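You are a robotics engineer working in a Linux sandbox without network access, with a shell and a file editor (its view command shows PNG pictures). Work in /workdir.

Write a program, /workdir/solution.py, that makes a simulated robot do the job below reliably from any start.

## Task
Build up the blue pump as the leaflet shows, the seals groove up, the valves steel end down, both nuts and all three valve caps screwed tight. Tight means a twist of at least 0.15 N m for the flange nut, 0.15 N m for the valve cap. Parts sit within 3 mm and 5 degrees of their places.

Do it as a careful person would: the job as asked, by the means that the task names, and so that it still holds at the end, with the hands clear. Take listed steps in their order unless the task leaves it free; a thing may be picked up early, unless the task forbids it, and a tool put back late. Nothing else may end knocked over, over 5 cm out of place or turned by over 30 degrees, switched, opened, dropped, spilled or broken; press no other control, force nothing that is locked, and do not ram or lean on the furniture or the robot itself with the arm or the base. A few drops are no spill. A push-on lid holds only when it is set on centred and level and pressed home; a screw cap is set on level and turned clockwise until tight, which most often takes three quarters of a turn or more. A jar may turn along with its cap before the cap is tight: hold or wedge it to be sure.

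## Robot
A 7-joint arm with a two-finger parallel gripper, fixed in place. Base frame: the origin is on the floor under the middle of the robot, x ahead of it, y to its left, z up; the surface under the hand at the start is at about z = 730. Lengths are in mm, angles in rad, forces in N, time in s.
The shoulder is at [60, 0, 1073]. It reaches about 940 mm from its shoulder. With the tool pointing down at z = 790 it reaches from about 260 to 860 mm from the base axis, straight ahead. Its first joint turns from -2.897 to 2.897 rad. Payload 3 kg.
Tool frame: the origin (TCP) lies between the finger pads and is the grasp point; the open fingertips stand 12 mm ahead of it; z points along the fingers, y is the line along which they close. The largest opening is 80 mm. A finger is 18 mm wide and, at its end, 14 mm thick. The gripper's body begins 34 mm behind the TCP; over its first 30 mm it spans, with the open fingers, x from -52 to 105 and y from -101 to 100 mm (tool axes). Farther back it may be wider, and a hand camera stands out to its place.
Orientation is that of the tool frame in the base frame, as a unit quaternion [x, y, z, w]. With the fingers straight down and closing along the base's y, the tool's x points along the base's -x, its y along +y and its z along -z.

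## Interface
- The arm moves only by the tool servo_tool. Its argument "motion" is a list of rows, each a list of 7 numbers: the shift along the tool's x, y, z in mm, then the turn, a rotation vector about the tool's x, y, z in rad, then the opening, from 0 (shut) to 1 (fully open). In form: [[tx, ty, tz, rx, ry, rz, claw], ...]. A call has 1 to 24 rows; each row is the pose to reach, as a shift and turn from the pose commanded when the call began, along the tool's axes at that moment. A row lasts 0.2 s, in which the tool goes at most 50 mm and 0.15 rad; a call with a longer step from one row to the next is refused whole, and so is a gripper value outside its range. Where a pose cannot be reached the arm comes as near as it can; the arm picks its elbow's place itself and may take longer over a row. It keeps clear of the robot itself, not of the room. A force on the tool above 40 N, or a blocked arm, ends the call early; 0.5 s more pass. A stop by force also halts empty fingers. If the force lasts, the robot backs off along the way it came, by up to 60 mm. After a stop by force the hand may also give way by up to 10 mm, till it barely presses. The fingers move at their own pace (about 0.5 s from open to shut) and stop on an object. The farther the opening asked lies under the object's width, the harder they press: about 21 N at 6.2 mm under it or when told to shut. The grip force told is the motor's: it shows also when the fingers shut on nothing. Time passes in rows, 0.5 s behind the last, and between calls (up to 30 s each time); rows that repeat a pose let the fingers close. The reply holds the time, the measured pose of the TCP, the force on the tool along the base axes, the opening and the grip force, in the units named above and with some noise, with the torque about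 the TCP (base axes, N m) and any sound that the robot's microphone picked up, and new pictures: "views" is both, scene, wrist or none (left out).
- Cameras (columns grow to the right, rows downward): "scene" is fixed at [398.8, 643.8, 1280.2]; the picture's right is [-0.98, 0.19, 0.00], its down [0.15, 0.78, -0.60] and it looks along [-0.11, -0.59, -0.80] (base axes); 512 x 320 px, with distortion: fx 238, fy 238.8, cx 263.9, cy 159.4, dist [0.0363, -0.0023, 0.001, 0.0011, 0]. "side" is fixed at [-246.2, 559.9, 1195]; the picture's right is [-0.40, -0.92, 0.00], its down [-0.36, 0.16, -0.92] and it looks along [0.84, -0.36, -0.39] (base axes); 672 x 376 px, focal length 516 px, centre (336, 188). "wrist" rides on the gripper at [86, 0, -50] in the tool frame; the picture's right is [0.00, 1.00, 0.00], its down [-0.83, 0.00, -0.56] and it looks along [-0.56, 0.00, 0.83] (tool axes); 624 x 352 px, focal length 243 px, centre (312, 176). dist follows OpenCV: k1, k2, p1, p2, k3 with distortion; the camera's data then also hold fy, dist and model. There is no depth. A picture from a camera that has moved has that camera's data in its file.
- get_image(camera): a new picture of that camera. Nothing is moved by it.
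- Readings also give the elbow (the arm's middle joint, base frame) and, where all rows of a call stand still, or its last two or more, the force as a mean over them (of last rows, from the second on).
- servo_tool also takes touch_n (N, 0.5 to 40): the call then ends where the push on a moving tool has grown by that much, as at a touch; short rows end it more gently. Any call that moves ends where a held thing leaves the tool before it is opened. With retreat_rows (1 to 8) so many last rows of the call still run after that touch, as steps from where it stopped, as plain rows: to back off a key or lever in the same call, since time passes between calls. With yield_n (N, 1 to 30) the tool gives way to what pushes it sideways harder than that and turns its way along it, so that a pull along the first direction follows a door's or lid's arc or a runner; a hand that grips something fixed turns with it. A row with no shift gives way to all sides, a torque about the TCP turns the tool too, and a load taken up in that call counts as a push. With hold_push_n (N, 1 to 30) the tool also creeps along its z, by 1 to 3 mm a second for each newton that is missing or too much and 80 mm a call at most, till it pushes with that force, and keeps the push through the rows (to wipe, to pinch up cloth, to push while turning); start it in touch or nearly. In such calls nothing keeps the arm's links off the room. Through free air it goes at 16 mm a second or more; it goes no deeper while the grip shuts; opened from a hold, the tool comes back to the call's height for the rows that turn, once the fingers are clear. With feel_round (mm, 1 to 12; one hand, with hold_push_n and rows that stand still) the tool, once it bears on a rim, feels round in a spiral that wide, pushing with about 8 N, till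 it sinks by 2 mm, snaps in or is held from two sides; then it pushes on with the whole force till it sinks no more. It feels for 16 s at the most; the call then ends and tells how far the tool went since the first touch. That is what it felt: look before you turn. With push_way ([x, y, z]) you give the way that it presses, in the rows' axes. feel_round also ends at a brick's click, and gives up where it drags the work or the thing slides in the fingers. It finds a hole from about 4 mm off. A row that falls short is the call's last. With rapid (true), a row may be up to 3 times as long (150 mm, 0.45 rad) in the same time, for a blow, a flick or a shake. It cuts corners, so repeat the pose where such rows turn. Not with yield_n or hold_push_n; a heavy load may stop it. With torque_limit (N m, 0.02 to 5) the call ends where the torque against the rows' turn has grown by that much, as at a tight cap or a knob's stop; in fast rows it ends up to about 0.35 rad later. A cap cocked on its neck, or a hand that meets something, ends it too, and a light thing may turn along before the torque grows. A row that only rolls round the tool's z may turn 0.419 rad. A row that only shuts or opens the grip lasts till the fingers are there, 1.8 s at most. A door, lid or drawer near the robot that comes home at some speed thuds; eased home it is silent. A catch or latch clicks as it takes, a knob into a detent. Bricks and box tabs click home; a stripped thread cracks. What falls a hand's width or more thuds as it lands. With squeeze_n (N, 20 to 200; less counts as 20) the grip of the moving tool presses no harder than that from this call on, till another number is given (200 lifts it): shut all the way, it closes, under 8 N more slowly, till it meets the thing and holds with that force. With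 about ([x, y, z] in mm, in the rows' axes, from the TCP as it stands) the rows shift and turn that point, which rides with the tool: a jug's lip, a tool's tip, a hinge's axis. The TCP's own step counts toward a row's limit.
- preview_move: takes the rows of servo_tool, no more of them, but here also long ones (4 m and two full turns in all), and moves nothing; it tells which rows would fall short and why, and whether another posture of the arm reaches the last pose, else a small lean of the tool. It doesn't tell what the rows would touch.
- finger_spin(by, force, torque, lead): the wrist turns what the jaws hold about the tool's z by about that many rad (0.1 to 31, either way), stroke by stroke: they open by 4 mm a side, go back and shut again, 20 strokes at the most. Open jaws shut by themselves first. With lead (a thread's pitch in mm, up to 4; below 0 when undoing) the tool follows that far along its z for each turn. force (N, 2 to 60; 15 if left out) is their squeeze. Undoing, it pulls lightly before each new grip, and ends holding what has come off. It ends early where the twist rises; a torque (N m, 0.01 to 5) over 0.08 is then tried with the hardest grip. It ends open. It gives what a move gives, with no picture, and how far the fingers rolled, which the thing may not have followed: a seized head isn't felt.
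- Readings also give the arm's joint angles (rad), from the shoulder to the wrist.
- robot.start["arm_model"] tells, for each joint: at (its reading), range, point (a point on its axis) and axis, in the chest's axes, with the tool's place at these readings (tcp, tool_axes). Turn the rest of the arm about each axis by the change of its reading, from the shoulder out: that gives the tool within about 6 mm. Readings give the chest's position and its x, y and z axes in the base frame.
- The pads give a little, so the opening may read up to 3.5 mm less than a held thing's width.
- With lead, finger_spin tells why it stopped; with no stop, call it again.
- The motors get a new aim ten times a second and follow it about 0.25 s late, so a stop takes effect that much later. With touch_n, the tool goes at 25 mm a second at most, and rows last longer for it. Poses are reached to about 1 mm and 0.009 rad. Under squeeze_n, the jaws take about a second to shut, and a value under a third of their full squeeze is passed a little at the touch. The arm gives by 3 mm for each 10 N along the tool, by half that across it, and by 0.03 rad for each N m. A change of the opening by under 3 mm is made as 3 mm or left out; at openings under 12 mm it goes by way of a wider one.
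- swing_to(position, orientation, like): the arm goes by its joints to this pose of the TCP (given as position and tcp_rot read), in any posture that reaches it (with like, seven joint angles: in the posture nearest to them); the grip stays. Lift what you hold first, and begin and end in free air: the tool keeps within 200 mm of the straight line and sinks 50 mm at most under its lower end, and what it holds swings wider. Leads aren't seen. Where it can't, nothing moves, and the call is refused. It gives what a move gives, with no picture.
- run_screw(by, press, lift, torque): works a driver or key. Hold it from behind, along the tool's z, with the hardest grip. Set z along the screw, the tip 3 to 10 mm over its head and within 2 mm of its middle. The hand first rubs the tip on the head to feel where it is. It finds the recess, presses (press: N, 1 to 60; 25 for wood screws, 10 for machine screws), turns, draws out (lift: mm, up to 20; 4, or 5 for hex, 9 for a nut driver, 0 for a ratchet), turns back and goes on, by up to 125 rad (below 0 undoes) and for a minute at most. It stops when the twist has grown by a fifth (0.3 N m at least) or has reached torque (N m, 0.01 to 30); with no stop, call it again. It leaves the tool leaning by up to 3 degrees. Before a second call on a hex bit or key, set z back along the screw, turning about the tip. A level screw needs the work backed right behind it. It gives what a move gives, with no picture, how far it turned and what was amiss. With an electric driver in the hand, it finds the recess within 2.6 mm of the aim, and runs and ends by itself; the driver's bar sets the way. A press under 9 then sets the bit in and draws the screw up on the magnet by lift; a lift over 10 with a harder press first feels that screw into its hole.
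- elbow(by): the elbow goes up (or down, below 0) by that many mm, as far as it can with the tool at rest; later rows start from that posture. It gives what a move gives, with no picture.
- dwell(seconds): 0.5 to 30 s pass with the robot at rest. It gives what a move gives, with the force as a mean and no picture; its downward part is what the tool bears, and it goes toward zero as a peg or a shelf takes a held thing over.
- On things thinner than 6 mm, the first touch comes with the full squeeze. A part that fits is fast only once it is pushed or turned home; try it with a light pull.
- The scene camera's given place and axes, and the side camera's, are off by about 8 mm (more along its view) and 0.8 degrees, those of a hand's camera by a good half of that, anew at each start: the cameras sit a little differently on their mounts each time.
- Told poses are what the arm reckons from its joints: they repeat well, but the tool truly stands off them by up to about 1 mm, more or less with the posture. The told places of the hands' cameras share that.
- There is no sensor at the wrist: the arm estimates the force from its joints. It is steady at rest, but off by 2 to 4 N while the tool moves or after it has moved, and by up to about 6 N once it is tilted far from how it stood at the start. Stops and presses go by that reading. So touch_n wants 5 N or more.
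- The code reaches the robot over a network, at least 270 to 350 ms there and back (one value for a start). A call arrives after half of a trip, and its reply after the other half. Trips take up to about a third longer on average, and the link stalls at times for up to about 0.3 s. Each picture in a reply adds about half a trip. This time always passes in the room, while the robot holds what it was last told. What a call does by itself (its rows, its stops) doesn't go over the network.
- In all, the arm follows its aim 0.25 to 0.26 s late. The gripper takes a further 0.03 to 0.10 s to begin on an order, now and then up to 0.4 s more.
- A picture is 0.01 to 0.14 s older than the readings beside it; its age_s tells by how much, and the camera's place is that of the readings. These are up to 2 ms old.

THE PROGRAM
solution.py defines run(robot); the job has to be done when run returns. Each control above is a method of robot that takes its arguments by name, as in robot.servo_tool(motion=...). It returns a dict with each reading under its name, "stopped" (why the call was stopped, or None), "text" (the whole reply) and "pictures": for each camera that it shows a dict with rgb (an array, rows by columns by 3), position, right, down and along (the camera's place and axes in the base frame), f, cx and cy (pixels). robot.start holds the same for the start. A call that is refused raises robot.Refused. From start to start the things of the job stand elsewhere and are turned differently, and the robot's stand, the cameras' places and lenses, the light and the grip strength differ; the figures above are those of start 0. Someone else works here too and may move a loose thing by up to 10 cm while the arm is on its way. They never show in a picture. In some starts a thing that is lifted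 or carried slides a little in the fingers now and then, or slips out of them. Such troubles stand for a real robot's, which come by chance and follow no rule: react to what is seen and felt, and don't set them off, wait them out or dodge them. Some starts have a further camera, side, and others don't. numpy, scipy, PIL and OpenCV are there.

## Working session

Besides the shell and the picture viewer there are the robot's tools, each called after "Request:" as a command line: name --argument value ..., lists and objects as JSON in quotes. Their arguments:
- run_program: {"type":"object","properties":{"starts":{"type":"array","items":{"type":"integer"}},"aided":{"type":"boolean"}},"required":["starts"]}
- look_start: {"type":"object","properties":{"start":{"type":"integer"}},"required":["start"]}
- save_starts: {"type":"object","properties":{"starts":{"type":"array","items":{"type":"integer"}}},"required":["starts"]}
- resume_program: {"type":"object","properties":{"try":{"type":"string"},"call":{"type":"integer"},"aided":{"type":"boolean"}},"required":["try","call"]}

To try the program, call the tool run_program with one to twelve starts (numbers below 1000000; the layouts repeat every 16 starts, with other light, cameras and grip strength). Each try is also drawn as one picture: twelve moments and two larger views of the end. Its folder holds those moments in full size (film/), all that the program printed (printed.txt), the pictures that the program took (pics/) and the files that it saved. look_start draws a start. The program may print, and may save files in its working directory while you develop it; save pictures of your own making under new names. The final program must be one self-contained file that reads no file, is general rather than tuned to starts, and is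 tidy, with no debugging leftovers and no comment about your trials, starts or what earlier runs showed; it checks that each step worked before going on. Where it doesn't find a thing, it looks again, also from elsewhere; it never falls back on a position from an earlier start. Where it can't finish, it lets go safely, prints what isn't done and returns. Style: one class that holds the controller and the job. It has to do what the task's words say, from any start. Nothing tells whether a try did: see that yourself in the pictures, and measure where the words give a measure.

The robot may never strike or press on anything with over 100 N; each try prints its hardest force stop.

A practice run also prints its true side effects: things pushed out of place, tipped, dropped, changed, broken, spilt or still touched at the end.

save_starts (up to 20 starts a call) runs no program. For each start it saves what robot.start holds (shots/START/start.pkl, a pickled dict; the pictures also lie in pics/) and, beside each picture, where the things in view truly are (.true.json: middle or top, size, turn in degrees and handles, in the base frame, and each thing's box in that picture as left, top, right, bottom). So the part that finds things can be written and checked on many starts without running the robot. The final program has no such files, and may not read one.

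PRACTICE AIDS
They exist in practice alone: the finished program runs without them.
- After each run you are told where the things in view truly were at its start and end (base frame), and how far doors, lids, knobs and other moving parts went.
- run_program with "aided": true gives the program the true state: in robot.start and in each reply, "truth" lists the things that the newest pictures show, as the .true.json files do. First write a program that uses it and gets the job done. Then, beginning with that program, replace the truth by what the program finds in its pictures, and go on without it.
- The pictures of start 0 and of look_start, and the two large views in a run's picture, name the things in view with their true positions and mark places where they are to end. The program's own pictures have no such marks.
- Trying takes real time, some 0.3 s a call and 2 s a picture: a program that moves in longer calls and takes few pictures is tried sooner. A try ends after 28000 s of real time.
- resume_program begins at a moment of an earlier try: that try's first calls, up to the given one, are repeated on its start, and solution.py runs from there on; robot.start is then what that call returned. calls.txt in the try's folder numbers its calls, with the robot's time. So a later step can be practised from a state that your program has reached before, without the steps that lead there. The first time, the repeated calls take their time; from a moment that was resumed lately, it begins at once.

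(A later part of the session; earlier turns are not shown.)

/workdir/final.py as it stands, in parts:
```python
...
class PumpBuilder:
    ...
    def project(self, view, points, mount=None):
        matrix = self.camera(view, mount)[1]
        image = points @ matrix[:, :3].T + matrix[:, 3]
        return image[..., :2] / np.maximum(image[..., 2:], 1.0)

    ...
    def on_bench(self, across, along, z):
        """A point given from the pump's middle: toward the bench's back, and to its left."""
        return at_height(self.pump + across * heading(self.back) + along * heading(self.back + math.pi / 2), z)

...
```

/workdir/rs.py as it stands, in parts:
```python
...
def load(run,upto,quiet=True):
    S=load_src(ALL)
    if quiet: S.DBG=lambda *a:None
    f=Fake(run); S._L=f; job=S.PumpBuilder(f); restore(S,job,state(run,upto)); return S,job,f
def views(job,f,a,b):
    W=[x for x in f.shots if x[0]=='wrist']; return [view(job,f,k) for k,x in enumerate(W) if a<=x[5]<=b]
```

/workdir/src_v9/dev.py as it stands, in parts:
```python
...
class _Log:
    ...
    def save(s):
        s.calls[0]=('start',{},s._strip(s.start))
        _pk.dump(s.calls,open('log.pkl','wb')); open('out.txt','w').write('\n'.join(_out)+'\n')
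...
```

```bash
cd /workdir; cut -c1-220 runs/065_start155/out.txt | grep -vE '^\s+(carry|travel|lower|spin)' | tail -90; cat src/dev.py
```

```text
  screwed 18 843.09 True the twist at the wrist rose to the torque asked for
  press 0.3
pick 413 nut [736.23 247.14] yaw 5.58 [ 0.  -0.1  0. ] 11.5
  refind nut [-0.14 -0.28] str 0.81 share 0.98 None est [736.09 246.86]
  down [ 0.01 -1.06  0.3 ] 
  shut [0.01 0.34 0.5 ] 16.4 27.9 
  inhand shut w 16.4 f 27.9
spots [0]
aside 428 [384.3  285.62 730.  ] 1.14 12
  inhand aside w 16.4 f 27.7
pick 436 nut [385.19 285.79] yaw 7.43 [0. 0. 0.] 12
  refind nut [0.02 1.03] str 0.75 share 0.88 None est [385.21 286.82]
  down [0.19 0.08 0.1 ] 
  shut [ 0.49 -0.02  0.3 ] 16.4 27.9 
  inhand shut w 16.4 f 27.9
  inhand hover w 16.4 f 28.2
  set 851.8
  screwed 18 842.8 True the twist at the wrist rose to the torque asked for
  press 0.3
pick 542 valve [704.9  368.51] yaw 1.31 [0. 0. 0.] 12
  refind valve [-0.22 -0.69] str 0.75 share 0.88 None est [704.67 367.82]
  down [ 0.43  0.48 -0.1 ] 
  shut [-0.57  0.08 -0.6 ] 14.9 27.9 
  inhand shut w 14.9 f 27.9
  inhand hover w 14.9 f 28.0
  press 0.3
pick 572 valve [517.91 182.82] yaw 2.18 [0. 0. 0.] 12
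  refind valve [ 0.17 -0.49] str 0.7 share 0.9 None est [518.08 182.33]
  down [ 0.32  0.37 -0.2 ] 
  shut [-0.48 -0.03 -0.3 ] 14.6 27.6 
  inhand shut w 14.6 f 27.6
  inhand hover w 14.9 f 27.6
  press 0.3
pick 608 valve [482.16 205.08] yaw 1.22 [0. 0. 0.] 12
  refind valve [-0.4  -0.55] str 0.76 share 0.9 None est [481.76 204.53]
  down [0.04 0.47 0.3 ] 
  shut [ 0.04  0.17 -0.1 ] 14.9 27.5 
  inhand shut w 14.9 f 27.5
  inhand hover w 14.9 f 28.4
  press 0.3
pick 635 cap [562.58 148.6 ] yaw 0.87 [0. 0. 0.] 12
  refind cap [-0.09 -0.75] str 0.79 share 0.97 None est [562.5  147.85]
  down [-0.2   0.15  0.7 ] 
  shut [-0.3   0.15  0.5 ] 23.6 28.4 
  inhand shut w 23.6 f 28.4
  inhand hover w 23.6 f 27.9
  set 843.2
  screwed 9 838.7 True the twist at the wrist rose to the torque asked for
  press -0.1
pick 696 cap [774.75 298.76] yaw 1.56 [0. 0. 0.] 10
  refind cap [ 0.73 -0.65] str 0.79 share 0.93 None est [775.48 298.11]
  down [-0.48 -0.01  0.  ] 
  shut [0.22 0.59 0.  ] 23.6 27.6 
  inhand shut w 23.6 f 27.6
  !! 709 [775.0, 298.7, 878.9] 0.0 stopped in row 5: the held thing left the tool; the commanded pose is 
  inhand hover w 0.0 f 22.3
  press None
FAILED cap 0.0 718
things cap(629,77) unk(860,292) str(202,556)1.5 str(255,609)1.5 unk(567,307)1.4 unk(886,293)1.4 unk(477,784)1.4 unk(445,841)1.4
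inspect 751 [860.49 291.71] 1 ('cap', 0.0, array([859.58, 291.7 ]), np.float64(0.92), np.float64(0.69)) None
pick 751 cap [629.46  77.27] yaw 5.27 [ 0.  -0.4  0. ] 11.5
  refind cap [-0.52  0.27] str 0.75 share 1.0 None est [628.93  77.53]
  down [ 0.57 -0.33  0.  ] 
  shut [-0.23 -0.63 -0.1 ] 26.4 28.0 
  inhand shut w 26.4 f 28.0
spots [0]
aside 768 [384.3  285.62 730.  ] 1.48 12
  inhand aside w 26.0 f 27.5
pick 779 cap [384.07 285.29] yaw 7.51 [0. 0. 0.] 12
straighten 779 [-0.24  0.63  0.99  2.6   1.08 -0.23 -2.  ]
   -> [ 0.76  0.07 -0.02  2.32  0.01  0.75 -0.79] [442.  346.2 950.2]  39.1
  refind cap [0.16 1.54] str 0.73 share 1.0 None est [384.22 286.83]
  down [-0.12  0.67 -0.3 ] 
  shut [-0.02 -0.63  0.4 ] 23.6 27.8 
  inhand shut w 23.6 f 27.8
  inhand hover w 23.6 f 28.2
  set 842.8
  screwed 9 838.29 True the twist at the wrist rose to the torque asked for
  press -0.1
things cap(860,292) str(202,556)1.5 str(255,609)1.5 unk(862,396)1.4
things cap(860,292) str(202,556)1.5 str(255,609)1.5 unk(885,295)1.4 unk(467,762)1.4 unk(473,793)1.4
things cap(860,292) str(202,557)1.5 str(255,609)1.5 unk(567,307)1.4 unk(480,786)1.4 unk(446,843)1.4
things cap(860,292) str(202,556)1.5 str(255,609)1.5 unk(861,398)1.4
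things cap(860,292) str(202,556)1.5 str(255,609)1.5 unk(885,295)1.4 unk(473,793)1.4
things cap(860,292) str(202,556)1.5 str(255,609)1.5 unk(567,307)1.4 unk(438,834)1.4
things cap(860,292) str(202,556)1.5 str(255,609)1.5 unk(845,411)1.4
things cap(860,292) str(202,556)1.5 str(255,609)1.5 unk(885,295)1.4 unk(471,795)1.4
things cap(860,292) str(202,557)1.5 str(255,609)1.5 unk(567,307)1.4 unk(479,785)1.4 unk(443,840)1.4
things cap(860,292) str(202,556)1.5 str(255,609)1.5 unk(864,395)1.4
wall 2484.51 cpu 39.89


# ---- development logging ----
import pickle as _pk, time as _tm
np.set_printoptions(precision=2,suppress=True,linewidth=200)
_out=[]
_NM={'dowel':'hollow dowel','retainer':'seal retainer','seal':'cup seal','nut':'flange nut','valve':'cage valve','cap':'valve cap','head':'alloy pump head'}
def DBG(*x):
    s=' '.join(str(np.round(v,2)) if isinstance(v,(float,np.floating)) else str(v) for v in x)
    if s: _out.append(s)
def _true(kind,near):
    T=_L.truth or []
    T=[t for t in (T['things'] if isinstance(T,dict) else T) if t['name']==_NM.get(kind.name)]
    return min(T,key=lambda t:np.linalg.norm(np.array(t['centre'])-near),default=None)
def TR(kind,near):
    t=_true(kind,near)
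    return t and f"true {t['centre']} yaw {t['yaw']} tilt {t['tilt']} z {t['foot_top_z']}"
def INHAND(job,tag,site=None):
    if not _L.aided: return f'  inhand {tag} w {job.width} f {job.squeeze}'
    v=job.snap(); t=_true(job.held.kind,job.position); s=''
    if t: s=f"tool {(np.array(t['centre'])-job.position)@job.axes} tilt {t['tilt']} yaw {t['yaw']}"
    if site is not None:
        if job.head_on: pose,share=job.fit([v],head_edges,[*job.pump[:2],PLATE,0,0,job.back],[3,3,0,0,0,.01],(4,3,2,2))
        else: pose,share=job.fit([v],pump_edges,[*job.pump,0,0,job.back],[3,3,0,0,0,.01],(4,3,2,2))
        s+=f" refit {(pose[:3]-job.pump)[:2]} {np.degrees(pose[5]-job.back):.2f} {share:.2f}"
    return f'  inhand {tag} #{len(_L.calls)-1} w {job.width} f {job.squeeze} {s}'
def THINGS(job):
    s='things '+' '.join(f'{t.kind.name[:3]}({t.place[0]:.0f},{t.place[1]:.0f})'+(f'{t.score:.1f}' if getattr(t,'score',2)<1.6 else '') for t in job.things)
    return s
def FITTED(job,kind,along):
    if not _L.aided: return ''
    job.snap(); site=job.on_bench(0,along,820)
    return f'FITTED {kind.name} {along} site {site[:2]} {TR(kind,site)} t {_L.calls[-2][2].get("time_s")}'
class _Log:
    def __init__(s,robot):
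        s._r=robot; s.start=robot.start; s.Refused=robot.Refused; s.calls=[('start',{},robot.start)]
        s.truth=robot.start.get('truth'); s.aided=s.truth is not None; s.odd=set()
    def __getattr__(s,name):
        f=getattr(s._r,name)
        def g(**kw):
            try: r=f(**kw)
            except s.Refused as e:
                s.calls.append((name,kw,{'refused':str(e)})); DBG('REFUSED',name,e); raise
            s.calls.append((name,kw,s._strip(r)))
            if name=='get_image':
                s.truth=r.get('truth'); T=s.truth or []
                for t in (T['things'] if isinstance(T,dict) else T):
                    k=(t['name'],*t['centre'],t['tilt'])
                    if t['tilt']>12 and k not in s.odd: s.odd.add(k); DBG('  !! tilted',len(s.calls)-1,k)
            st=r.get('stopped') or ''
            if 'limit' in st or 'left the' in st or 'block' in st: DBG('  !!',len(s.calls)-1,r['position'],r['gripper_width'],st[:70])
            if 'out of reach' in r.get('text',''): DBG('  !! reach',len(s.calls)-1,r['position'],r['joint angles'])
            for l in r.get('text','').split('\n'):
                if l.startswith('sound') or 'heard' in l: DBG('  !! sound',len(s.calls)-1,l[:100])
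            return r
        return g
    def _strip(s,r):
        r=dict(r)
        if r.get('pictures'): r['pictures']={c:{k:v for k,v in p.items() if k!='rgb'} for c,p in r['pictures'].items()}
        return r
    def save(s):
        s.calls[0]=('start',{},s._strip(s.start))
        _pk.dump(s.calls,open('log.pkl','wb')); open('out.txt','w').write('\n'.join(_out)+'\n')
_run=run
def run(robot):
    global _L
    _L=_Log(robot); _out.clear(); t=_tm.time()
    try: _run(_L)
    finally: DBG('wall',_tm.time()-t,'cpu',_tm.process_time()); _L.save()
```

View /workdir/runs/065_start155/film.png

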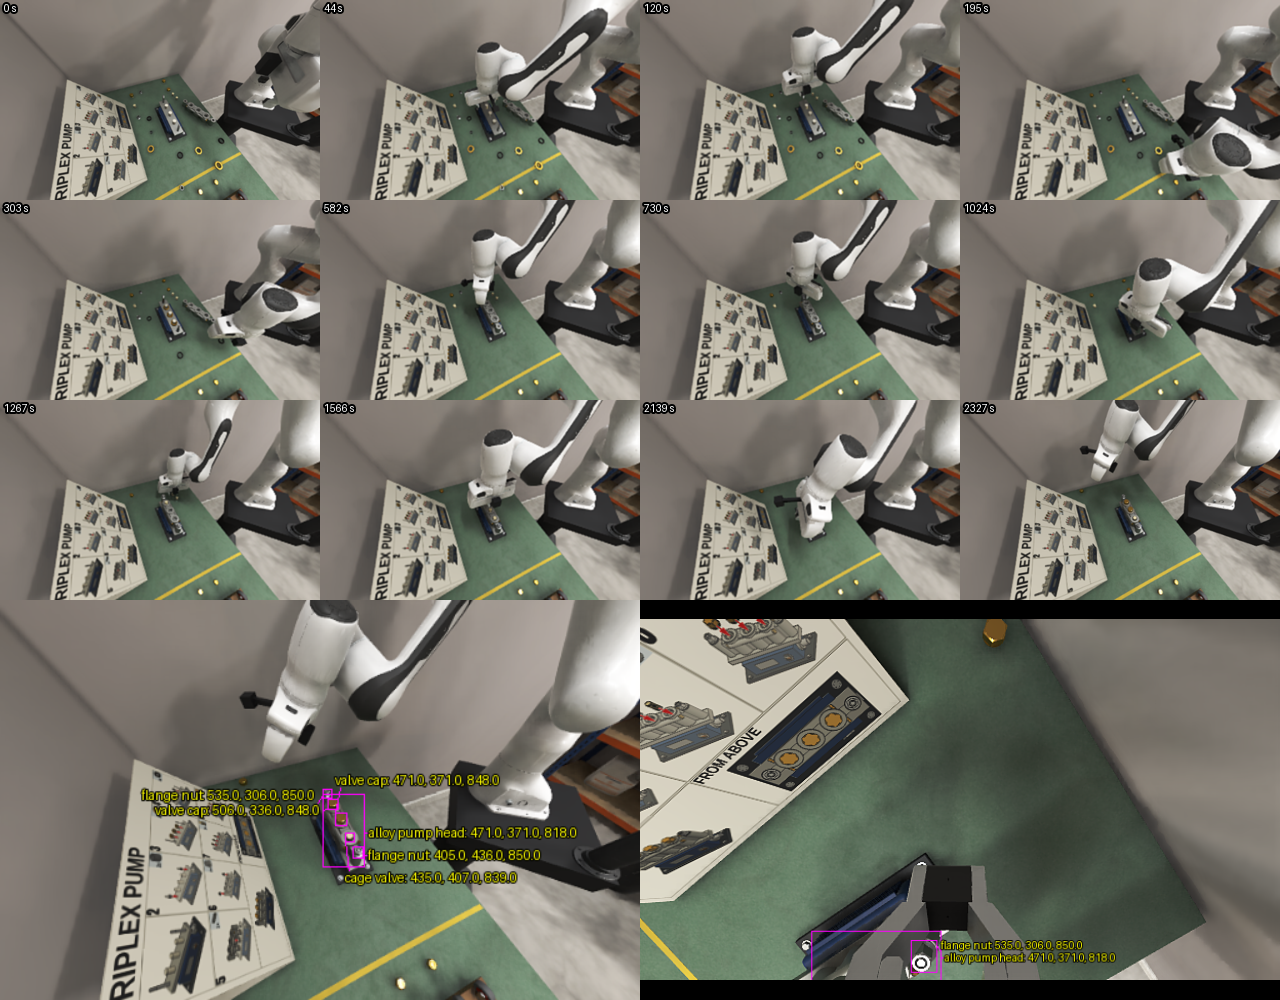

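```bash
cd /workdir; cat src/e_plan.py; sed -n 140,374p src/a_head.py | grep -nE "^def " ; cat rs.py
```

```text
    # ------------------------------------------------------------- planning

    def height_map(self, without=()):
        """How tall everything on the bench is."""
        bodies = [(solid, self.pump, self.back) for solid in self.built_solids()]
        for thing in self.things:
            if not any(thing is other for other in without):
                bodies += [(solid, thing.place, thing.yaw) for solid in solids_of(thing.kind)]
        heights = np.zeros_like(self.fixed)
        for solid, place, yaw in sorted(bodies, key=lambda body: body[0][:, 2].max()):
            cells = np.stack(self.cell_of(self.bench, place + solid @ turn(yaw * UP).T)[::-1], 1)
            cv2.fillConvexPoly(heights, cv2.convexHull(np.int32(np.round(cells))), solid[:, 2].max())
        return np.maximum(heights, self.fixed)

    def grown(self, heights, margin):
        wider = cv2.dilate(heights, disc(margin / self.bench.cell))
        return wider + (wider > 0) * min(0.7 * margin, 6)

    def headroom(self, heights, position, axes, points):
        """How far the hand, given as points, could sink from this pose till it touches something."""
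        points = np.vstack([position + points @ axes.T, wrist_points(position, axes)])
        cells = np.clip(np.round(self.cell_of(self.bench, points)).astype(int).T, 0, np.array(heights.shape) - 1)
        return np.min(points[:, 2] - BENCH - heights[tuple(cells.T)])

    def choose(self, poses, opening, without=()):
        """The best of these poses, each given as position, yaw, lean and cost; its `worth` grows with the room
        round the hand. None if all of them hit something."""
        heights, points = self.height_map(without), hand_points(opening)
        rooms = [(worth, self.grown(heights, margin))
                 for margin, worth in ((2, 0), (4, 6), (6, 8.5), (8, 10), (12, 11.5), (18, 12))]
        best = None
        for position, yaw, lean, cost in sorted(poses, key=lambda pose: pose[3]):
            if best and 12 - cost < best.merit:
                break
            axes, twist = tool_axes(yaw, lean), abs(self.unwrap(yaw, position) - bearing(position) - 0.79)
            reaches = [stretch(at_height(position, z), axes) for z in (position[2], TRAVEL - 20)]
            strain, cramp = max(0, reaches[0] - REACH[1]), max(0, REACH[0] - min(reaches))
            past_straight = wrist_overbend(position, axes)
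            if twist > 2.62 or strain > 10 or past_straight > 0.21:
                continue
            cost += 20 * past_straight
            cost += 8 * sum(math.dist(position, grip.position) < 12 and abs(wrap(yaw - grip.yaw)) < 0.3
                            and math.dist(lean, grip.lean) < 0.15 for grip in self.failed)
            for worth, room in rooms:
                if self.headroom(room, position, axes, points) <= 0:
                    break
                merit = worth - cost - 0.5 * twist - 4 * max(0, twist - 2) - 0.7 * strain - 0.3 * cramp
                if best is None or merit > best.merit:
                    best = SimpleNamespace(position=position, yaw=yaw, lean=lean, opening=opening, merit=merit,
                                           worth=worth)
        return best

    def viewpoint(self, place, way):
        """A pose from which the hand camera sees this place from near by, looking about this way. The hand leans
        away from the robot where that takes it within reach."""
        outward = np.cross(-UP, heading(bearing(place)))
        return self.choose([(place + z * turn(tip * outward) @ UP, way + turned,
                             pitched(pitch) + tip * outward @ turn((way + turned) * UP),
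                             z / 8 + 5 * (abs(turned) + pitch) + 20 * tip)
                            for z in (45, 70, 100, 145) for turned in (0, -0.4, 0.4) for pitch in (0, 0.3)
                            for tip in (0, 0.25, 0.5)], 70)

    def plan_grip(self, thing, without=(), snug=False):
        """How to take a thing: with the hand upright if there is room and reach for that, else leaning. A `snug`
        grip needs less room: the jaws open less and may take the thing off its middle."""
        kind = thing.kind
        opening = kind.grip_width + 13
        if kind.big:
            poses = [(thing.place + (kind.grip_height + higher) * UP, thing.yaw + side, np.array([roll, 0, 0]),
                      0.4 * higher + 25 * abs(roll) + 2 * math.ceil(abs(roll) / 0.2))
                     for side in (-math.pi / 2, math.pi / 2) for higher in ((0, 3, 6) if kind is HEAD else [0])
                     for roll in (0, -0.09, 0.09, -0.17, 0.17, -0.26, 0.26)]
            return self.choose(poses, opening, [thing, *without])
        poses, top = [], kind.height
        if kind.tilt:
            opening += 4
            ways = np.radians(np.arange(0, 360, 15)) if kind.tilt == math.pi else [thing.yaw]
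            poses = [(thing.place + kind.grip_height * UP + kind.shift * heading(way), way + math.pi * (pitch < 0),
                      pitched(pitch), 0) for way in ways for pitch in TURNING]
            yaws = [(way, 9) for way in ways]
            if kind.tilt < math.pi:
                top = kind.middle + 1.5
                yaws = [(thing.yaw + side + skew, 9 + 20 * abs(skew))
                        for side in (0, math.pi) for skew in 0.15 * np.arange(-4, 5)]
        else:
            opening += 3 * bool(kind.flats)
            yaws = [(thing.yaw + turned, 2 * abs(wrap(6 * turned)) * bool(kind.flats))
                    for turned in np.radians(np.arange(0, 360, 5))]
        points = hand_points(opening)
        for roll in 0.08 * np.arange(-3, 4):
            for pitch in 0.1 * np.arange(-4, 8):
                lean = np.array([roll, pitch, 0])
                lowest = max(kind.grip_height, 1.5 - (points @ tool_axes(0, lean)[2]).min())
                for height in (lowest, lowest + 3):
                    overlap = top - height + FINGERTIP * math.cos(pitch) - abs(roll) * kind.grip_width / 2
                    cost = 4 * lean.any() + 6 * abs(pitch) + 25 * abs(roll) + (height - lowest) + max(0, 5 - overlap)
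                    if overlap > 2.5 - 3 * abs(pitch) * snug:
                        poses += [(thing.place + height * UP + shift * heading(yaw), yaw, lean, cost + more)
                                  for yaw, more in yaws for shift in ((0, -5, 5) if snug else [0])]
        return self.choose(poses, opening - 5 * snug, [thing, *without])

    @staticmethod
    def serves(grip, kind):
        """Whether this grip does for fitting an upright part, or for turning a fallen one."""
        return grip.lean[1] in TURNING if kind.tilt else not grip.lean.any()

    def hindered(self, thing):
        """How many of the parts that are due before this thing could not be taken with it on the bench."""
        due = [step.kind for step, _ in self.to_do]
        due = due[:next((k for k, kind in enumerate(due) if kind is thing.kind), 0)]
        parts = [part for part in self.things if any(part.kind is kind for kind in due)
                 and math.dist(part.place, thing.place) < thing.kind.radius + (190 if thing.kind.big else 110)]
        self.things.append(thing)
        grips = [(self.plan_grip(part), part.kind is due[0]) for part in parts]
        self.things.pop()
        return sum(1 + 2 * urgent for grip, urgent in grips if not (grip and grip.worth))

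    def ways_down(self, held, kind, place):
        """Ways to put the held thing down at this place, each as the count of its flaws, the hand's pose, and the
        thing as it is then. For a thing on its side the yaw decides how it can be taken again."""
        yaws = (-math.pi / 2, math.pi / 2) if held.kind.big else np.radians(np.arange(0, 360, 10))
        ways = []
        for choice in yaws[::3, None] if 0 < kind.tilt < math.pi else [yaws]:
            pose = self.choose([(place + held.height * UP, self.back + yaw, held.grip.lean, 0) for yaw in choice],
                               held.grip.opening)
            thing = pose and SimpleNamespace(kind=kind, place=place, yaw=pose.yaw + held.turned)
            grip = pose and self.plan_grip(thing)
            if grip:
                flaws = 2 * (not self.serves(grip, kind)) + (min(pose.worth, grip.worth) < 6) + (pose.merit < 0)
                ways.append((flaws, pose, thing))
        return ways

    def free_spot(self, held, kind):
        """Where to stand the held thing so that the upright hand can take it: the hand's pose, and the thing there."""
        free = np.uint8(self.height_map() == 0) & self.bare
        room = np.minimum(cv2.distanceTransform(free, cv2.DIST_L2, 5) * self.bench.cell, 70)
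        if held.kind.big:
            room = cv2.erode(room, np.ones((1, round(170 / self.bench.cell))))
        across, along = np.meshgrid(*[(np.arange(size) - size // 2) * self.bench.cell for size in self.bench.shape],
                                    indexing='ij')
        merit = np.where((abs(across + 60) < 145) & (abs(along) < 230) & (room > held.kind.radius + 4),
                         room + 20 - 0.03 * np.hypot(across + 100, along), 0)
        spots = []
        while merit.max() > 0 and len(spots) < 14 and all(flaws for flaws, _, _ in spots):
            cell = np.unravel_index(merit.argmax(), merit.shape)
            merit[np.hypot(across - across[cell], along - along[cell]) < 30] = 0
            place = at_height(self.place_of(self.bench, *cell), BENCH)
            ways = self.ways_down(held, kind, place) if math.dist(place[:2], SHOULDER[:2]) > 335 else []
            if ways:
                flaws, pose, thing = min(ways, key=lambda way: (way[0], -way[1].merit))
                spots.append((flaws + self.hindered(thing), pose, thing))
        if not spots:
            raise RuntimeError(f'there is no room to put the {held.kind.name} down')
        DBG('spots', [int(s[0]) for s in spots])
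        return min(spots, key=lambda spot: spot[0])[1:]

    def plan_draw(self, head):
        """The pose from which the hand draws the head away from the pump, and its `stroke`. A lying head gets a
        fingertip behind its tube in each gap; a standing one that cannot be gripped, the shut fingers behind an ear."""
        if (self.pump - head.place) @ heading(self.back) > 130:
            return None
        yaw = head.yaw + math.pi * (heading(head.yaw) @ (head.place - self.pump) < 0)
        away, lengthwise = heading(yaw), heading(yaw + math.pi / 2)
        if head.kind is LYING_HEAD:
            start = at_height(head.place + 15 * heading(head.yaw) - 16.5 * away, BENCH + 51.5)
            pose = self.choose([(start + 8 * away, yaw + math.pi, pitched(-pitch), 10 * pitch)
                                for pitch in (0, 0.15, 0.3)], 36, [head])
            return pose and SimpleNamespace(**{**vars(pose), 'position': start}, stroke=35 * away)
        grip = self.plan_grip(head, self.things)
        if grip and (grip.worth or all(math.dist(grip.position, tried.position) > 12 for tried in self.failed)):
            return None
        pose = self.choose([(head.place + end * lengthwise - behind * away + 52 * UP, yaw + turned, pitched(pitch),
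                             10 * abs(pitch) + (abs(end) - 96) / 3)
                            for end in (-108, -102, -96, 96, 102, 108) for behind in (26, 29, 32)
                            for turned in np.radians(np.arange(0, 360, 15)) for pitch in 0.15 * np.arange(-2, 3)], 0)
        inward = pose and (head.place - pose.position) @ lengthwise * lengthwise
        return pose and SimpleNamespace(**vars(pose), stroke=60 * away + 0.2 * inward)

    def tipping_pose(self, held):
        """A pose of the hand, leaning away from the robot or sideways, in which the head that it holds lying stands
        on the rim of its foot. None if there is no room."""
        free = cv2.erode(np.uint8(self.height_map() == 0) & self.bare, disc(3))
        footprint = np.array([(x, y, 0) for x in range(-45, 46, 10) for y in range(-105, 106, 10)])
        lean = np.array([math.copysign(TIPPING, math.sin(held.turned)), 0, 0])
        from_rim = turn([0, -TIPPING, 0]) @ [HEAD_HEIGHT / 2, 0, held.height - 2]
        poses = []
        for across in range(-200, -40, 8):
            for along in range(-200, 201, 16):
                rim = self.on_bench(across, along, BENCH)
                for top in self.back + np.radians(np.arange(60, 301, 15)):
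                    cells = np.round(self.cell_of(self.bench, rim + footprint @ turn(top * UP).T)).astype(int)
                    if math.cos(top - bearing(rim)) < 0.3 and free[tuple(cells)].all():
                        poses.append((rim + turn(top * UP) @ from_rim, top - held.turned, lean,
                                      0.01 * math.hypot(across + 130, along)))
        return self.choose(poses, HEAD_HEIGHT + 3)

    def next_pick(self, kind):
        """The part of this kind that is easiest to take, or a thing that has to make room for one; and its grip."""
        parts = [thing for thing in self.things if thing.kind.name == kind.name]
        plans = [(grip.merit, part, grip) for part in parts for grip in [self.plan_grip(part)] if grip]
        if not any(grip.worth for _, _, grip in plans):
            for part in parts:
                for other in self.things:
                    if other is not part and other.kind.grip_width and math.dist(other.place, part.place) < 170:
                        after, grip = self.plan_grip(part, [other]), self.plan_grip(other)
                        if after and grip:
                            plans.append((min(after.merit, grip.merit) - 3, other, grip))
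        if not plans:
            plans = [(grip.merit, part, grip) for part in parts for grip in [self.plan_grip(part, snug=True)] if grip]
        return max(plans, key=lambda plan: plan[0], default=(0, None, None))[1:]
6:def disc(radius):
11:def box(half_x, half_y, low, high):
15:def post(y, radius, low, high):
19:def tool_axes(yaw, lean=LEVEL):
24:def pitched(angle):
29:def stretch(position, axes):
36:def wrist_overbend(position, axes):
42:def wrist_points(position, axes):
53:def sheet(xs, ys, zs, spacing=6):
59:def hand_points(opening):
70:def segment(a, b, count):
77:def arc(centre, radius, count, middle=0.0, sweep=2 * math.pi):
84:def flanks(centre, radius, low, high, count, eye):
93:def slab(half_x, half_y, low, high, eye, spacing=5.0):
104:def unhidden(edges, eye, half_x, half_y, z):
111:def pump_edges(eye):
119:def head_edges(eye, bores=(12, 5.4)):
126:def flipped_edges(eye):
131:def lying_edges(eye):
142:def upright_pattern(across, along):
151:def flipped_pattern(across, along):
160:def lying_pattern(across, along):
168:def hexagon(flats, z, start=0.0):
173:def part_edges(kind, eye):
186:def drum_edges(kind, eye):
205:def fallen_edges(kind, eye, edges=None):
220:def pump_solids():
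226:def head_solids(foot):
231:def solids_of(kind):
"""Replays a run's own solution.py on its logged replies up to a call; gives the job's state there."""
from rp import *
class Stop(BaseException): pass
class Play:
    Refused=type('Refused',(Exception,),{})
    def __init__(s,run,upto):
        s.f=Fake(run); s.start=s.f.start; s.i=0; s.upto=upto; s.files={x[5]:x[1] for x in s.f.shots}
    def __getattr__(s,name):
        def g(**kw):
            if s.i>=s.upto: raise Stop
            s.i+=1; n,k,r=s.f.calls[s.i]; assert n==name,(s.i,n,name)
            if r.get('pictures'):
                r=dict(r); r['pictures']={c:dict(p,rgb=np.array(Image.open(s.files[s.i]).convert('RGB'))) for c,p in r['pictures'].items()}
            return r
        return g
def state(run,upto):
    """plain-data state after call `upto`"""
    cache=f'/workdir/v/st_{os.path.basename(run)}_{upto}.pkl'
    if os.path.exists(cache): return pickle.load(open(cache,'rb'))
    m=types.ModuleType('old'); exec(compile(open(run+'/solution.py').read(),run+'/solution.py','exec'),m.__dict__)
    m._L=m._Log(Play(run,upto)); job=m.PumpBuilder(m._L)
    if hasattr(m,'SETUP'): m.SETUP(job)
    try: (m.DEV(job) if hasattr(m,'DEV') else job.build())
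    except Stop: pass
    d={k:v for k,v in vars(job).items() if k not in('robot','to_do')}
    d['done']=17-len(job.to_do) if hasattr(job,'to_do') else 0
    d['things']=[dict(vars(t),kind=t.kind.name) for t in job.things]
    d['held']=job.held and dict(vars(job.held),kind=job.held.kind.name)
    pickle.dump(d,open(cache,'wb')); return d
def restore(S,job,d):
    K={k.name:k for k in list(vars(S).values())[::-1] if isinstance(k,types.SimpleNamespace) and hasattr(k,'rings')}
    for k,v in d.items():
        if k not in('things','held','done'): setattr(job,k,v)
    job.things=[types.SimpleNamespace(**dict(t,kind=K[t['kind']])) for t in d['things']]
    job.held=d['held'] and types.SimpleNamespace(**dict(d['held'],kind=K[d['held']['kind']]))
    job.to_do=job.to_do[d['done']:]
ALL=['a_head.py','b_arm.py','c_cam.py','d_see.py','e_plan.py','f_job.py']
def load(run,upto,quiet=True):
    S=load_src(ALL)
    if quiet: S.DBG=lambda *a:None
    f=Fake(run); S._L=f; job=S.PumpBuilder(f); restore(S,job,state(run,upto)); return S,job,f
def views(job,f,a,b):
    W=[x for x in f.shots if x[0]=='wrist']; return [view(job,f,k) for k,x in enumerate(W) if a<=x[5]<=b]
```

View /workdir/runs/065_start152/film.png

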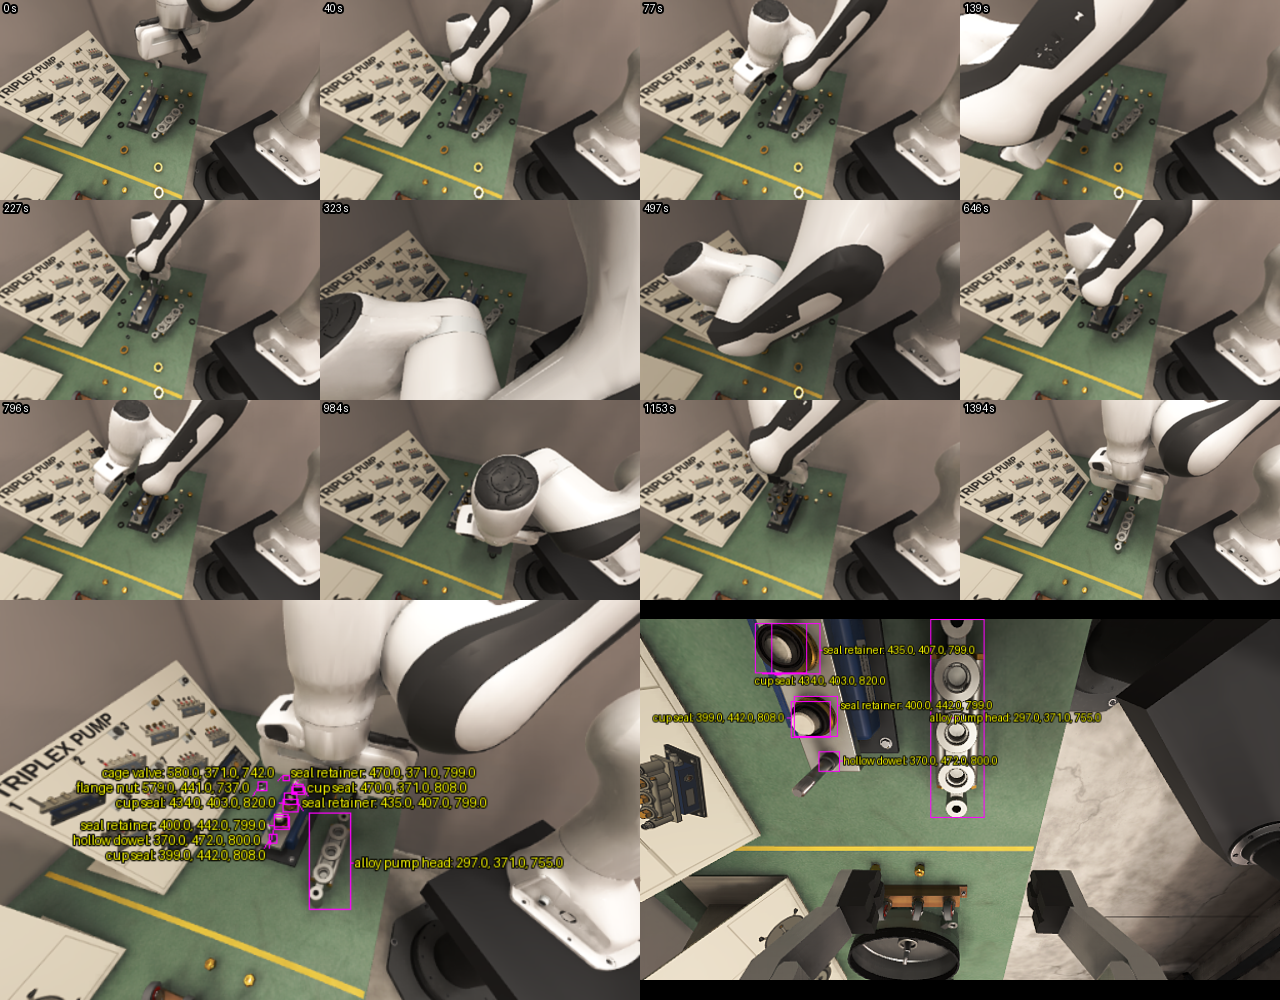

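```bash
cd /workdir; ls runs/065_start152 runs/065_start152/film; ls runs/065_start152/pics | tail -30; sed -n '/def pin/,/^    def [a-oq-z]/p' src/c_cam.py src/d_see.py; grep -n "def " src/c_cam.py src/d_see.py; sed -n '/^def part_edges/,/^def drum_edges/p' src/a_head.py; cat rp.py
```

```text
runs/065_start152:
calls.txt
film
film.png
log.pkl
out.txt
pics
printed.txt
solution.py

runs/065_start152/film:
00_0s.png
01_40s.png
02_77s.png
03_139s.png
04_227s.png
05_323s.png
06_497s.png
07_646s.png
08_796s.png
09_984s.png
10_1153s.png
11_1394s.png
529_wrist.json
529_wrist.png
533_wrist.json
533_wrist.png
537_wrist.json
537_wrist.png
541_wrist.json
541_wrist.png
545_wrist.json
545_wrist.png
551_wrist.json
551_wrist.png
570_wrist.json
570_wrist.png
614_wrist.json
614_wrist.png
638_wrist.json
638_wrist.png
675_wrist.json
675_wrist.png
720_wrist.json
720_wrist.png
757_wrist.json
757_wrist.png
798_wrist.json
798_wrist.png
831_wrist.json
831_wrist.png
862_wrist.json
862_wrist.png
    def pin(self, views, kind, place, play, model=part_edges, yaws=None):
        """The exact place of a small part that is within `play` of `place`, its yaw, and how well its edges match."""
        steps = np.arange(-play, play + 0.1, 0.5 if play < 6 else 1.0)
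        shifts = np.array([(x, y, 0) for x in steps for y in steps])
        ways = 36 if 0 < kind.tilt < math.pi else 6 if kind.flats else 1
        best = -1,
        for yaw in yaws or np.arange(ways) * math.pi / 18:
            axes, total, count = turn(yaw * UP), 0, 1e-6
            for view in views:
                edges = model(kind, (view.eye - place) @ axes)
                strength, clear = self.edge_strength(view, place + shifts[:, None] + edges[:, :3] @ axes.T,
                                                     edges[:, 3:] @ axes.T)
                total, count = total + strength.sum(1), count + np.maximum(clear.sum(1), len(edges) / 2)
            merit = total / count
            if merit.max() > best[0]:
                best = merit.max(), [*(place + shifts[merit.argmax()]), 0, 0, yaw]
        pose, share = self.fit(views, lambda eye: model(kind, eye), best[1], [1, 1, 0, 0, 0, 0.1 * (ways > 1)],
                               (1.5, 1.5))
        return pose[:3], pose[5], best[0], share

    def marked(self, views, kind, place, yaw):
src/c_cam.py:3:    def snap(self):
src/c_cam.py:13:    def camera(self, view, mount=None):
src/c_cam.py:22:    def project(self, view, points, mount=None):
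src/c_cam.py:27:    def finger_mask(self, view):
src/c_cam.py:40:    def grid(self, centre, half_across, half_along, cell, back=None):
src/c_cam.py:49:    def place_of(grid, row, column):
src/c_cam.py:53:    def cell_of(grid, points):
src/c_cam.py:57:    def homography(self, view, grid, z):
src/c_cam.py:61:    def flatten(self, view, image, grid, z):
src/c_cam.py:67:    def nearest_edges(view, pixels, normals, reach):
src/c_cam.py:85:    def fit(self, views, edges, pose, slack, reaches, mount_slack=None):
src/c_cam.py:97:        def axes_of(v):
src/c_cam.py:100:        def pixels_of(v, view, points):
src/c_cam.py:119:            def misfit(v):
src/c_cam.py:140:    def pump_guesses(self):
src/c_cam.py:165:    def spot_pump(self, view, near):
src/c_cam.py:186:    def on_bench(self, across, along, z):
src/c_cam.py:190:    def set_pump(self, pose):
src/c_cam.py:194:    def look_from(self, position, yaw, pitch=0.0):
src/c_cam.py:199:    def calibrate(self, views, pose):
src/c_cam.py:220:    def find_pump(self):
src/d_see.py:4:    def tones(view):
src/d_see.py:9:    def learn_mat(self, views):
src/d_see.py:16:    def contrast(self, view):
src/d_see.py:31:    def built_solids(self):
src/d_see.py:36:    def cover(self, view, solids, place, yaw):
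src/d_see.py:44:    def merged(self, views, image, grid, z):
src/d_see.py:52:    def learn_tape(self, views):
src/d_see.py:59:    def uncover(self, view):
src/d_see.py:65:    def hide_tape(self, view):
src/d_see.py:69:    def placements(self, image, pattern):
src/d_see.py:81:    def find_head(self, views):
src/d_see.py:104:    def blobs(self, views, grid):
src/d_see.py:119:    def outline_match(self, views, place, kind):
src/d_see.py:135:    def sample(self, view, image, points):
src/d_see.py:139:    def top_tone(self, views, place, kind, radius):
src/d_see.py:143:    def witnesses(self, views, place):
src/d_see.py:151:    def edge_strength(self, view, points, tangents):
src/d_see.py:166:    def pin(self, views, kind, place, play, model=part_edges, yaws=None):
src/d_see.py:186:    def marked(self, views, kind, place, yaw):
src/d_see.py:199:    def recognise(self, views, place):
src/d_see.py:214:    def identify(self, views, place):
src/d_see.py:233:    def side_shadows(big, across, along):
src/d_see.py:246:    def map_bench(self, views):
src/d_see.py:263:    def missing(self, kind):
src/d_see.py:266:    def lacking(self, kind):
src/d_see.py:270:    def read_bench(self, views):
def part_edges(kind, eye):
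    """Edges of an upright small part, from the middle of its foot."""
    top, facing = kind.rings[-1][0], math.atan2(eye[1], eye[0])
    edges = [hexagon(kind.flats, kind.height - 1.2) if kind.flats else arc((0, 0, kind.height - 0.6), top, 28)]
    if kind is not CAP:
        edges.append(arc((0, 0, VALVE_FOOT if kind is VALVE else 0.7), kind.radius, 14, facing, 2.8))
    if kind.bore:
        edges.append(arc((0, 0, kind.height - 0.4), kind.bore, 20))
    if not kind.flats and np.hypot(*eye[:2]) > 0.3 * eye[2]:
        edges.append(flanks(np.zeros(2), kind.radius, kind.height / 4, kind.height - 1, 3, eye))
    return np.vstack(edges)


def drum_edges(kind, eye):
"""offline replay helpers"""
import pickle, glob, os, sys, numpy as np, cv2, types
from PIL import Image
np.set_printoptions(precision=3,suppress=True,linewidth=200)
def load_src(files):
    m=types.ModuleType('sol'); src=''.join(open('/workdir/src/'+f).read() for f in files)
    m.DBG=lambda *x: print(*[np.round(v,3) if isinstance(v,(float,np.floating)) else v for v in x])
    m.THINGS=m.TR=m.INHAND=m.FITTED=lambda *a:''
    open('/tmp/sol_cat.py','w').write(src)
    exec(compile(src,'/tmp/sol_cat.py','exec'),m.__dict__); return m
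class Fake:
    Refused=Exception
    def __init__(s,run):
        s.calls=pickle.load(open(run+'/log.pkl','rb')); s.start=s.calls[0][2]
        files=sorted((f for f in glob.glob(run+'/pics/*.png') if not os.path.basename(f).startswith('000_')),key=lambda f:int(os.path.basename(f).split('_')[0]))
        s.shots=[]; k=0; last=s.start
        for i,(name,kw,r) in enumerate(s.calls[1:],1):
            if 'position' in r: last=r
            for c,p in (r.get('pictures') or {}).items():
                f=files[k]; k+=1; assert c in f,(c,f)
                s.shots.append((c,f,p,last,r,i))
    def get_image(s,camera):
        c,f,p,last,r,i=s.cur
        p=dict(p); p['rgb']=np.array(Image.open(f).convert('RGB'))
        return {'pictures':{c:p}}
def view(job,fake,k):
    sh=[x for x in fake.shots if x[0]=='wrist'][k]
    fake.cur=sh; job.note(sh[3]); v=job.snap(); v.file=sh[1]; v.truth=sh[4].get('truth'); v.call=sh[5]; v.tcp=job.position.copy(); v.width=job.width
    return v
def nviews(fake): return len([x for x in fake.shots if x[0]=='wrist'])
```

```bash
cd /workdir; cat > t57.py <<'EOF'
import pickle,numpy as np
np.set_printoptions(precision=1,suppress=True,linewidth=200)
L=pickle.load(open('runs/065_start152/log.pkl','rb'))
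for i in range(526,558):
    n,k,r=L[i]
    print(i,n,len(k.get('motion',[])),{a:b for a,b in k.items() if a not in('motion','views')},r.get('position'),r.get('gripper_width'),r.get('grasp_force'),r.get('wrist_force'),r.get('moment'),(r.get('stopped') or '')[:40])
EOF
python3 t57.py; grep -n '!!' runs/065_start160/out.txt | grep -v ' 2[2-6]\.[0-9] stopped.*left the tool' | cut -c1-160
```

```text
526 servo_tool 2 {} [192.8, 393.0, 801.4] 25.9 1.3 [0.7, 0.0, -1.4] [0.02, 0.05, -0.09] 
527 servo_tool 9 {} [434.3, 406.2, 860.0] 25.9 1.0 [1.6, -1.0, 0.2] [0.11, 0.17, -0.02] 
528 servo_tool 5 {} [434.0, 406.1, 838.0] 25.9 1.4 [0.9, -0.2, 3.0] [0.1, 0.0, 0.03] 
529 servo_tool 1 {} [435.1, 405.8, 836.7] 25.9 2.0 [0.5, 0.0, 2.4] [0.11, -0.04, -0.05] 
530 servo_tool 1 {} [434.9, 405.9, 836.8] 25.9 1.7 [0.3, 0.0, 2.4] [0.11, -0.06, -0.05] 
531 servo_tool 1 {} [434.2, 406.6, 832.7] 26.0 1.9 [1.4, 0.3, 4.6] [0.15, -0.02, -0.04] 
532 servo_tool 7 {'touch_n': 7} [434.5, 406.3, 827.4] 26.0 2.2 [0.6, -1.0, 1.9] [0.1, 0.07, -0.05] stopped in row 5: the force on the tool 
533 servo_tool 4 {'touch_n': 7} [434.3, 406.1, 823.0] 26.1 1.8 [-1.0, -2.1, 5.8] [0.07, 0.21, -0.01] 
534 servo_tool 2 {'touch_n': 7} [433.8, 405.4, 819.6] 25.9 1.0 [-0.8, -3.0, 3.5] [0.14, 0.22, 0.0] 
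535 servo_tool 3 {} [434.4, 406.4, 818.5] 38.9 0.1 [1.0, -1.3, 1.1] [0.17, 0.08, 0.0] 
536 servo_tool 6 {} [434.3, 406.5, 850.1] 38.9 0.0 [0.2, -0.3, -1.0] [0.3, 0.12, -0.14] 
537 servo_tool 1 {} [434.3, 406.7, 850.2] 38.9 0.2 [0.3, -0.6, -1.0] [0.33, 0.12, -0.13] 
538 servo_tool 1 {} [435.3, 406.0, 850.2] 20.9 0.1 [0.9, -0.3, -0.7] [0.31, 0.25, -0.08] 
539 servo_tool 2 {} [435.3, 406.0, 850.2] 20.9 0.0 [0.8, -0.2, -0.7] [0.3, 0.25, -0.07] 
540 servo_tool 1 {} [435.3, 406.0, 850.2] 20.9 0.0 [0.7, -0.3, -0.7] [0.31, 0.23, -0.08] 
541 servo_tool 1 {} [434.4, 406.5, 850.2] 20.9 0.1 [1.3, -0.8, -0.5] [0.38, 0.25, -0.05] 
542 servo_tool 12 {'touch_n': 13} [435.2, 407.1, 835.4] 21.1 0.4 [2.8, -0.1, 0.4] [0.15, 0.21, -0.07] stopped in row 12: the force on the tool
543 servo_tool 4 {'touch_n': 13} [434.9, 406.9, 831.1] 20.8 0.1 [1.4, 0.3, 8.3] [0.1, 0.32, 0.06] 
544 servo_tool 2 {'touch_n': 13} [435.0, 407.3, 829.5] 21.0 0.4 [0.6, -1.1, 14.4] [0.03, 0.37, 0.05] 
545 servo_tool 1 {'touch_n': 13} [434.9, 407.0, 828.8] 21.2 1.0 [-0.2, -2.2, 17.7] [0.0, 0.4, 0.05] 
546 servo_tool 10 {'touch_n': 13} [433.9, 406.6, 828.3] 21.4 2.5 [-2.5, -2.7, 4.8] [-0.01, 0.39, 0.08] stopped in row 8: the force on the tool 
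547 servo_tool 2 {} [434.1, 405.8, 836.6] 20.9 0.0 [0.9, -0.8, -0.5] [0.15, 0.13, -0.15] 
548 servo_tool 2 {} [433.6, 406.3, 848.0] 20.9 0.2 [1.2, -1.4, -0.5] [0.26, 0.1, -0.03] 
549 servo_tool 1 {} [435.4, 405.8, 848.2] 20.9 0.0 [0.7, -1.0, 0.0] [-0.04, 0.09, -0.04] 
550 servo_tool 2 {} [435.3, 406.0, 848.3] 20.9 0.1 [0.8, -0.7, 0.0] [-0.07, 0.09, -0.04] 
551 servo_tool 1 {} [434.6, 406.3, 848.2] 20.9 0.0 [1.1, -0.3, -0.1] [-0.02, 0.04, -0.01] 
552 servo_tool 11 {'touch_n': 18} [434.7, 405.9, 829.5] 21.4 2.8 [-2.4, -3.3, 6.5] [0.09, 0.2, 0.16] 
553 servo_tool 1 {'touch_n': 18} [434.8, 405.6, 828.6] 21.6 2.3 [-2.2, -3.4, 8.6] [0.01, 0.23, 0.13] 
554 servo_tool 10 {'touch_n': 18} [434.6, 405.3, 823.9] 22.2 4.6 [-4.4, -8.2, 19.3] [-0.06, 0.32, 0.1] 
555 servo_tool 2 {} [434.1, 404.8, 824.4] 22.6 5.8 [-1.0, -4.4, -3.0] [0.11, 0.16, 0.08] 
556 servo_tool 3 {} [434.6, 406.0, 907.3] 38.5 0.1 [1.9, 0.6, -1.3] [0.04, 0.05, 0.05] 
557 servo_tool 15 {} [413.3, 539.6, 904.3] 38.5 0.0 [-0.6, -0.4, 0.4] [0.07, -0.23, 0.08] 
121:  !! 294 [541.8, 372.2, 831.8] 20.6 stopped in row 11: the force on the tool passed its limit at 40 N (the
265:  !! 638 [610.8, 301.2, 863.9] 23.4 stopped in row 8: the force on the tool passed its limit at 40 N (the 
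```

```bash
cd /workdir; cat > t58.py <<'EOF'
from rs import *
import sys
run='runs/065_start152'
S,job,f=load(run,660)
vs=views(job,f,440,870)
ims=[]
for v in vs:
    c=job.project(v,np.array([job.on_bench(0,0,815)]))[0]
    if 30<c[0]<594 and 30<c[1]<322 and v.call>540:
        im=np.array(Image.open(v.file).convert('RGB'))
        x,y=int(c[0]),int(c[1]); crop=cv2.getRectSubPix(im,(100,100),(x,y))
        crop=cv2.resize(crop,None,fx=3,fy=3,interpolation=cv2.INTER_CUBIC); cv2.putText(crop,str(v.call),(3,15),0,.5,(255,255,0),1); ims.append(crop)
print(len(ims))
while len(ims)%4: ims.append(0*ims[0])
Image.fromarray(np.vstack([np.hstack(ims[i:i+4]) for i in range(0,min(len(ims),8),4)])).save('v/s152.png')
EOF
time python3 t58.py
cat > t59.py <<'EOF'
import pickle,numpy as np,glob
rows=[]
for r in sorted(glob.glob('runs/06[025]_*')+glob.glob('runs/058_*')):
    try: L=pickle.load(open(r+'/log.pkl','rb'))
    except Exception: continue
    for i,(n,k,rp) in enumerate(L):
        if n=='servo_tool' and k.get('touch_n') in (13,18) and abs(k['motion'][0][6]*80-20.5)<.1 and not L[i+1][1].get('touch_n'):
            rows.append((r[5:],i,k['touch_n'],round(rp['position'][2]-824,1),rp['gripper_width'],rp['grasp_force'],rp['wrist_force'],(rp.get('stopped') or '')[:0]))
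print(len(rows))
a=np.array([[x[3],x[4],x[5],np.hypot(*x[6][:2])] for x in rows])
print(np.percentile(a,[0,5,50,90,95,99,100],axis=0))
for x in rows:
    if x[3]>0.5 or x[4]>21.3 or x[5]>1.5: print(x)
EOF
python3 t59.py
```

```text
0
154
[[-2.7        20.          0.          0.1       ]
 [-2.135      20.          0.          0.61103326]
 [-0.8        20.5         0.1         2.06155281]
 [-0.1        20.8         1.          4.40554222]
 [13.335      20.9         1.435       5.31611486]
 [15.041      21.4         2.341       7.98394552]
 [15.5        22.2         4.6         9.3059121 ]]
('058_start116', 236, 13, -1.6, 20.8, 1.8, [-4.3, -4.5, 14.9], '')
('058_start116', 267, 13, 14.9, 20.2, 0.5, [-0.5, -2.0, 2.2], '')
('058_start117', 215, 13, -1.7, 20.8, 2.0, [-1.1, 2.8, 12.0], '')
('058_start125', 303, 13, 14.2, 20.4, 1.0, [-0.1, -1.9, 3.8], '')
('058_start127', 456, 13, -1.5, 20.5, 1.8, [-2.1, -3.0, 12.0], '')
('060_start128', 226, 13, 13.4, 20.6, 0.0, [-1.4, -0.8, 1.4], '')
('060_start129', 226, 13, 15.5, 20.4, 1.4, [-2.1, -1.0, 6.0], '')
('060_start133', 484, 13, -2.3, 20.7, 2.2, [-3.0, 0.7, 10.4], '')
('062_start143', 522, 13, -2.2, 21.4, 1.5, [0.0, 0.2, 11.5], '')
('062_start149', 226, 13, 13.3, 20.5, 0.1, [-0.7, 0.8, 4.2], '')
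('062_start150', 324, 13, -1.8, 21.3, 1.8, [-4.6, 2.6, 13.3], '')
('062_start151', 227, 13, 15.2, 20.7, 0.7, [-2.3, -1.0, 4.7], '')
('065_start152', 546, 13, 4.3, 21.4, 2.5, [-2.5, -2.7, 4.8], '')
('065_start152', 554, 18, -0.1, 22.2, 4.6, [-4.4, -8.2, 19.3], '')
('065_start158', 214, 13, 14.3, 21.1, 0.8, [-0.2, -1.5, 3.8], '')
('065_start158', 221, 18, 14.0, 20.8, 0.0, [2.2, 1.0, 4.0], '')
('065_start158', 228, 18, 13.7, 21.1, 1.2, [-0.1, 0.0, 4.1], '')
('065_start160', 296, 13, 9.7, 20.3, 0.5, [-0.8, 2.0, 1.8], '')Traceback (most recent call last):
  File "/workdir/t58.py", line 15, in <module>
    Image.fromarray(np.vstack([np.hstack(ims[i:i+4]) for i in range(0,min(len(ims),8),4)])).save('v/s152.png')
                    ~~~~~~~~~^^^^^^^^^^^^^^^^^^^^^^^^^^^^^^^^^^^^^^^^^^^^^^^^^^^^^^^^^^^^^
    return _nx.concatenate(arrs, 0, dtype=dtype, casting=casting)
           ~~~~~~~~~~~~~~~^^^^^^^^^^^^^^^^^^^^^^^^^^^^^^^^^^^^^^^
ValueError: need at least one array to concatenate

real	0m41.155s
user	0m41.468s
sys	0m0.296s
```

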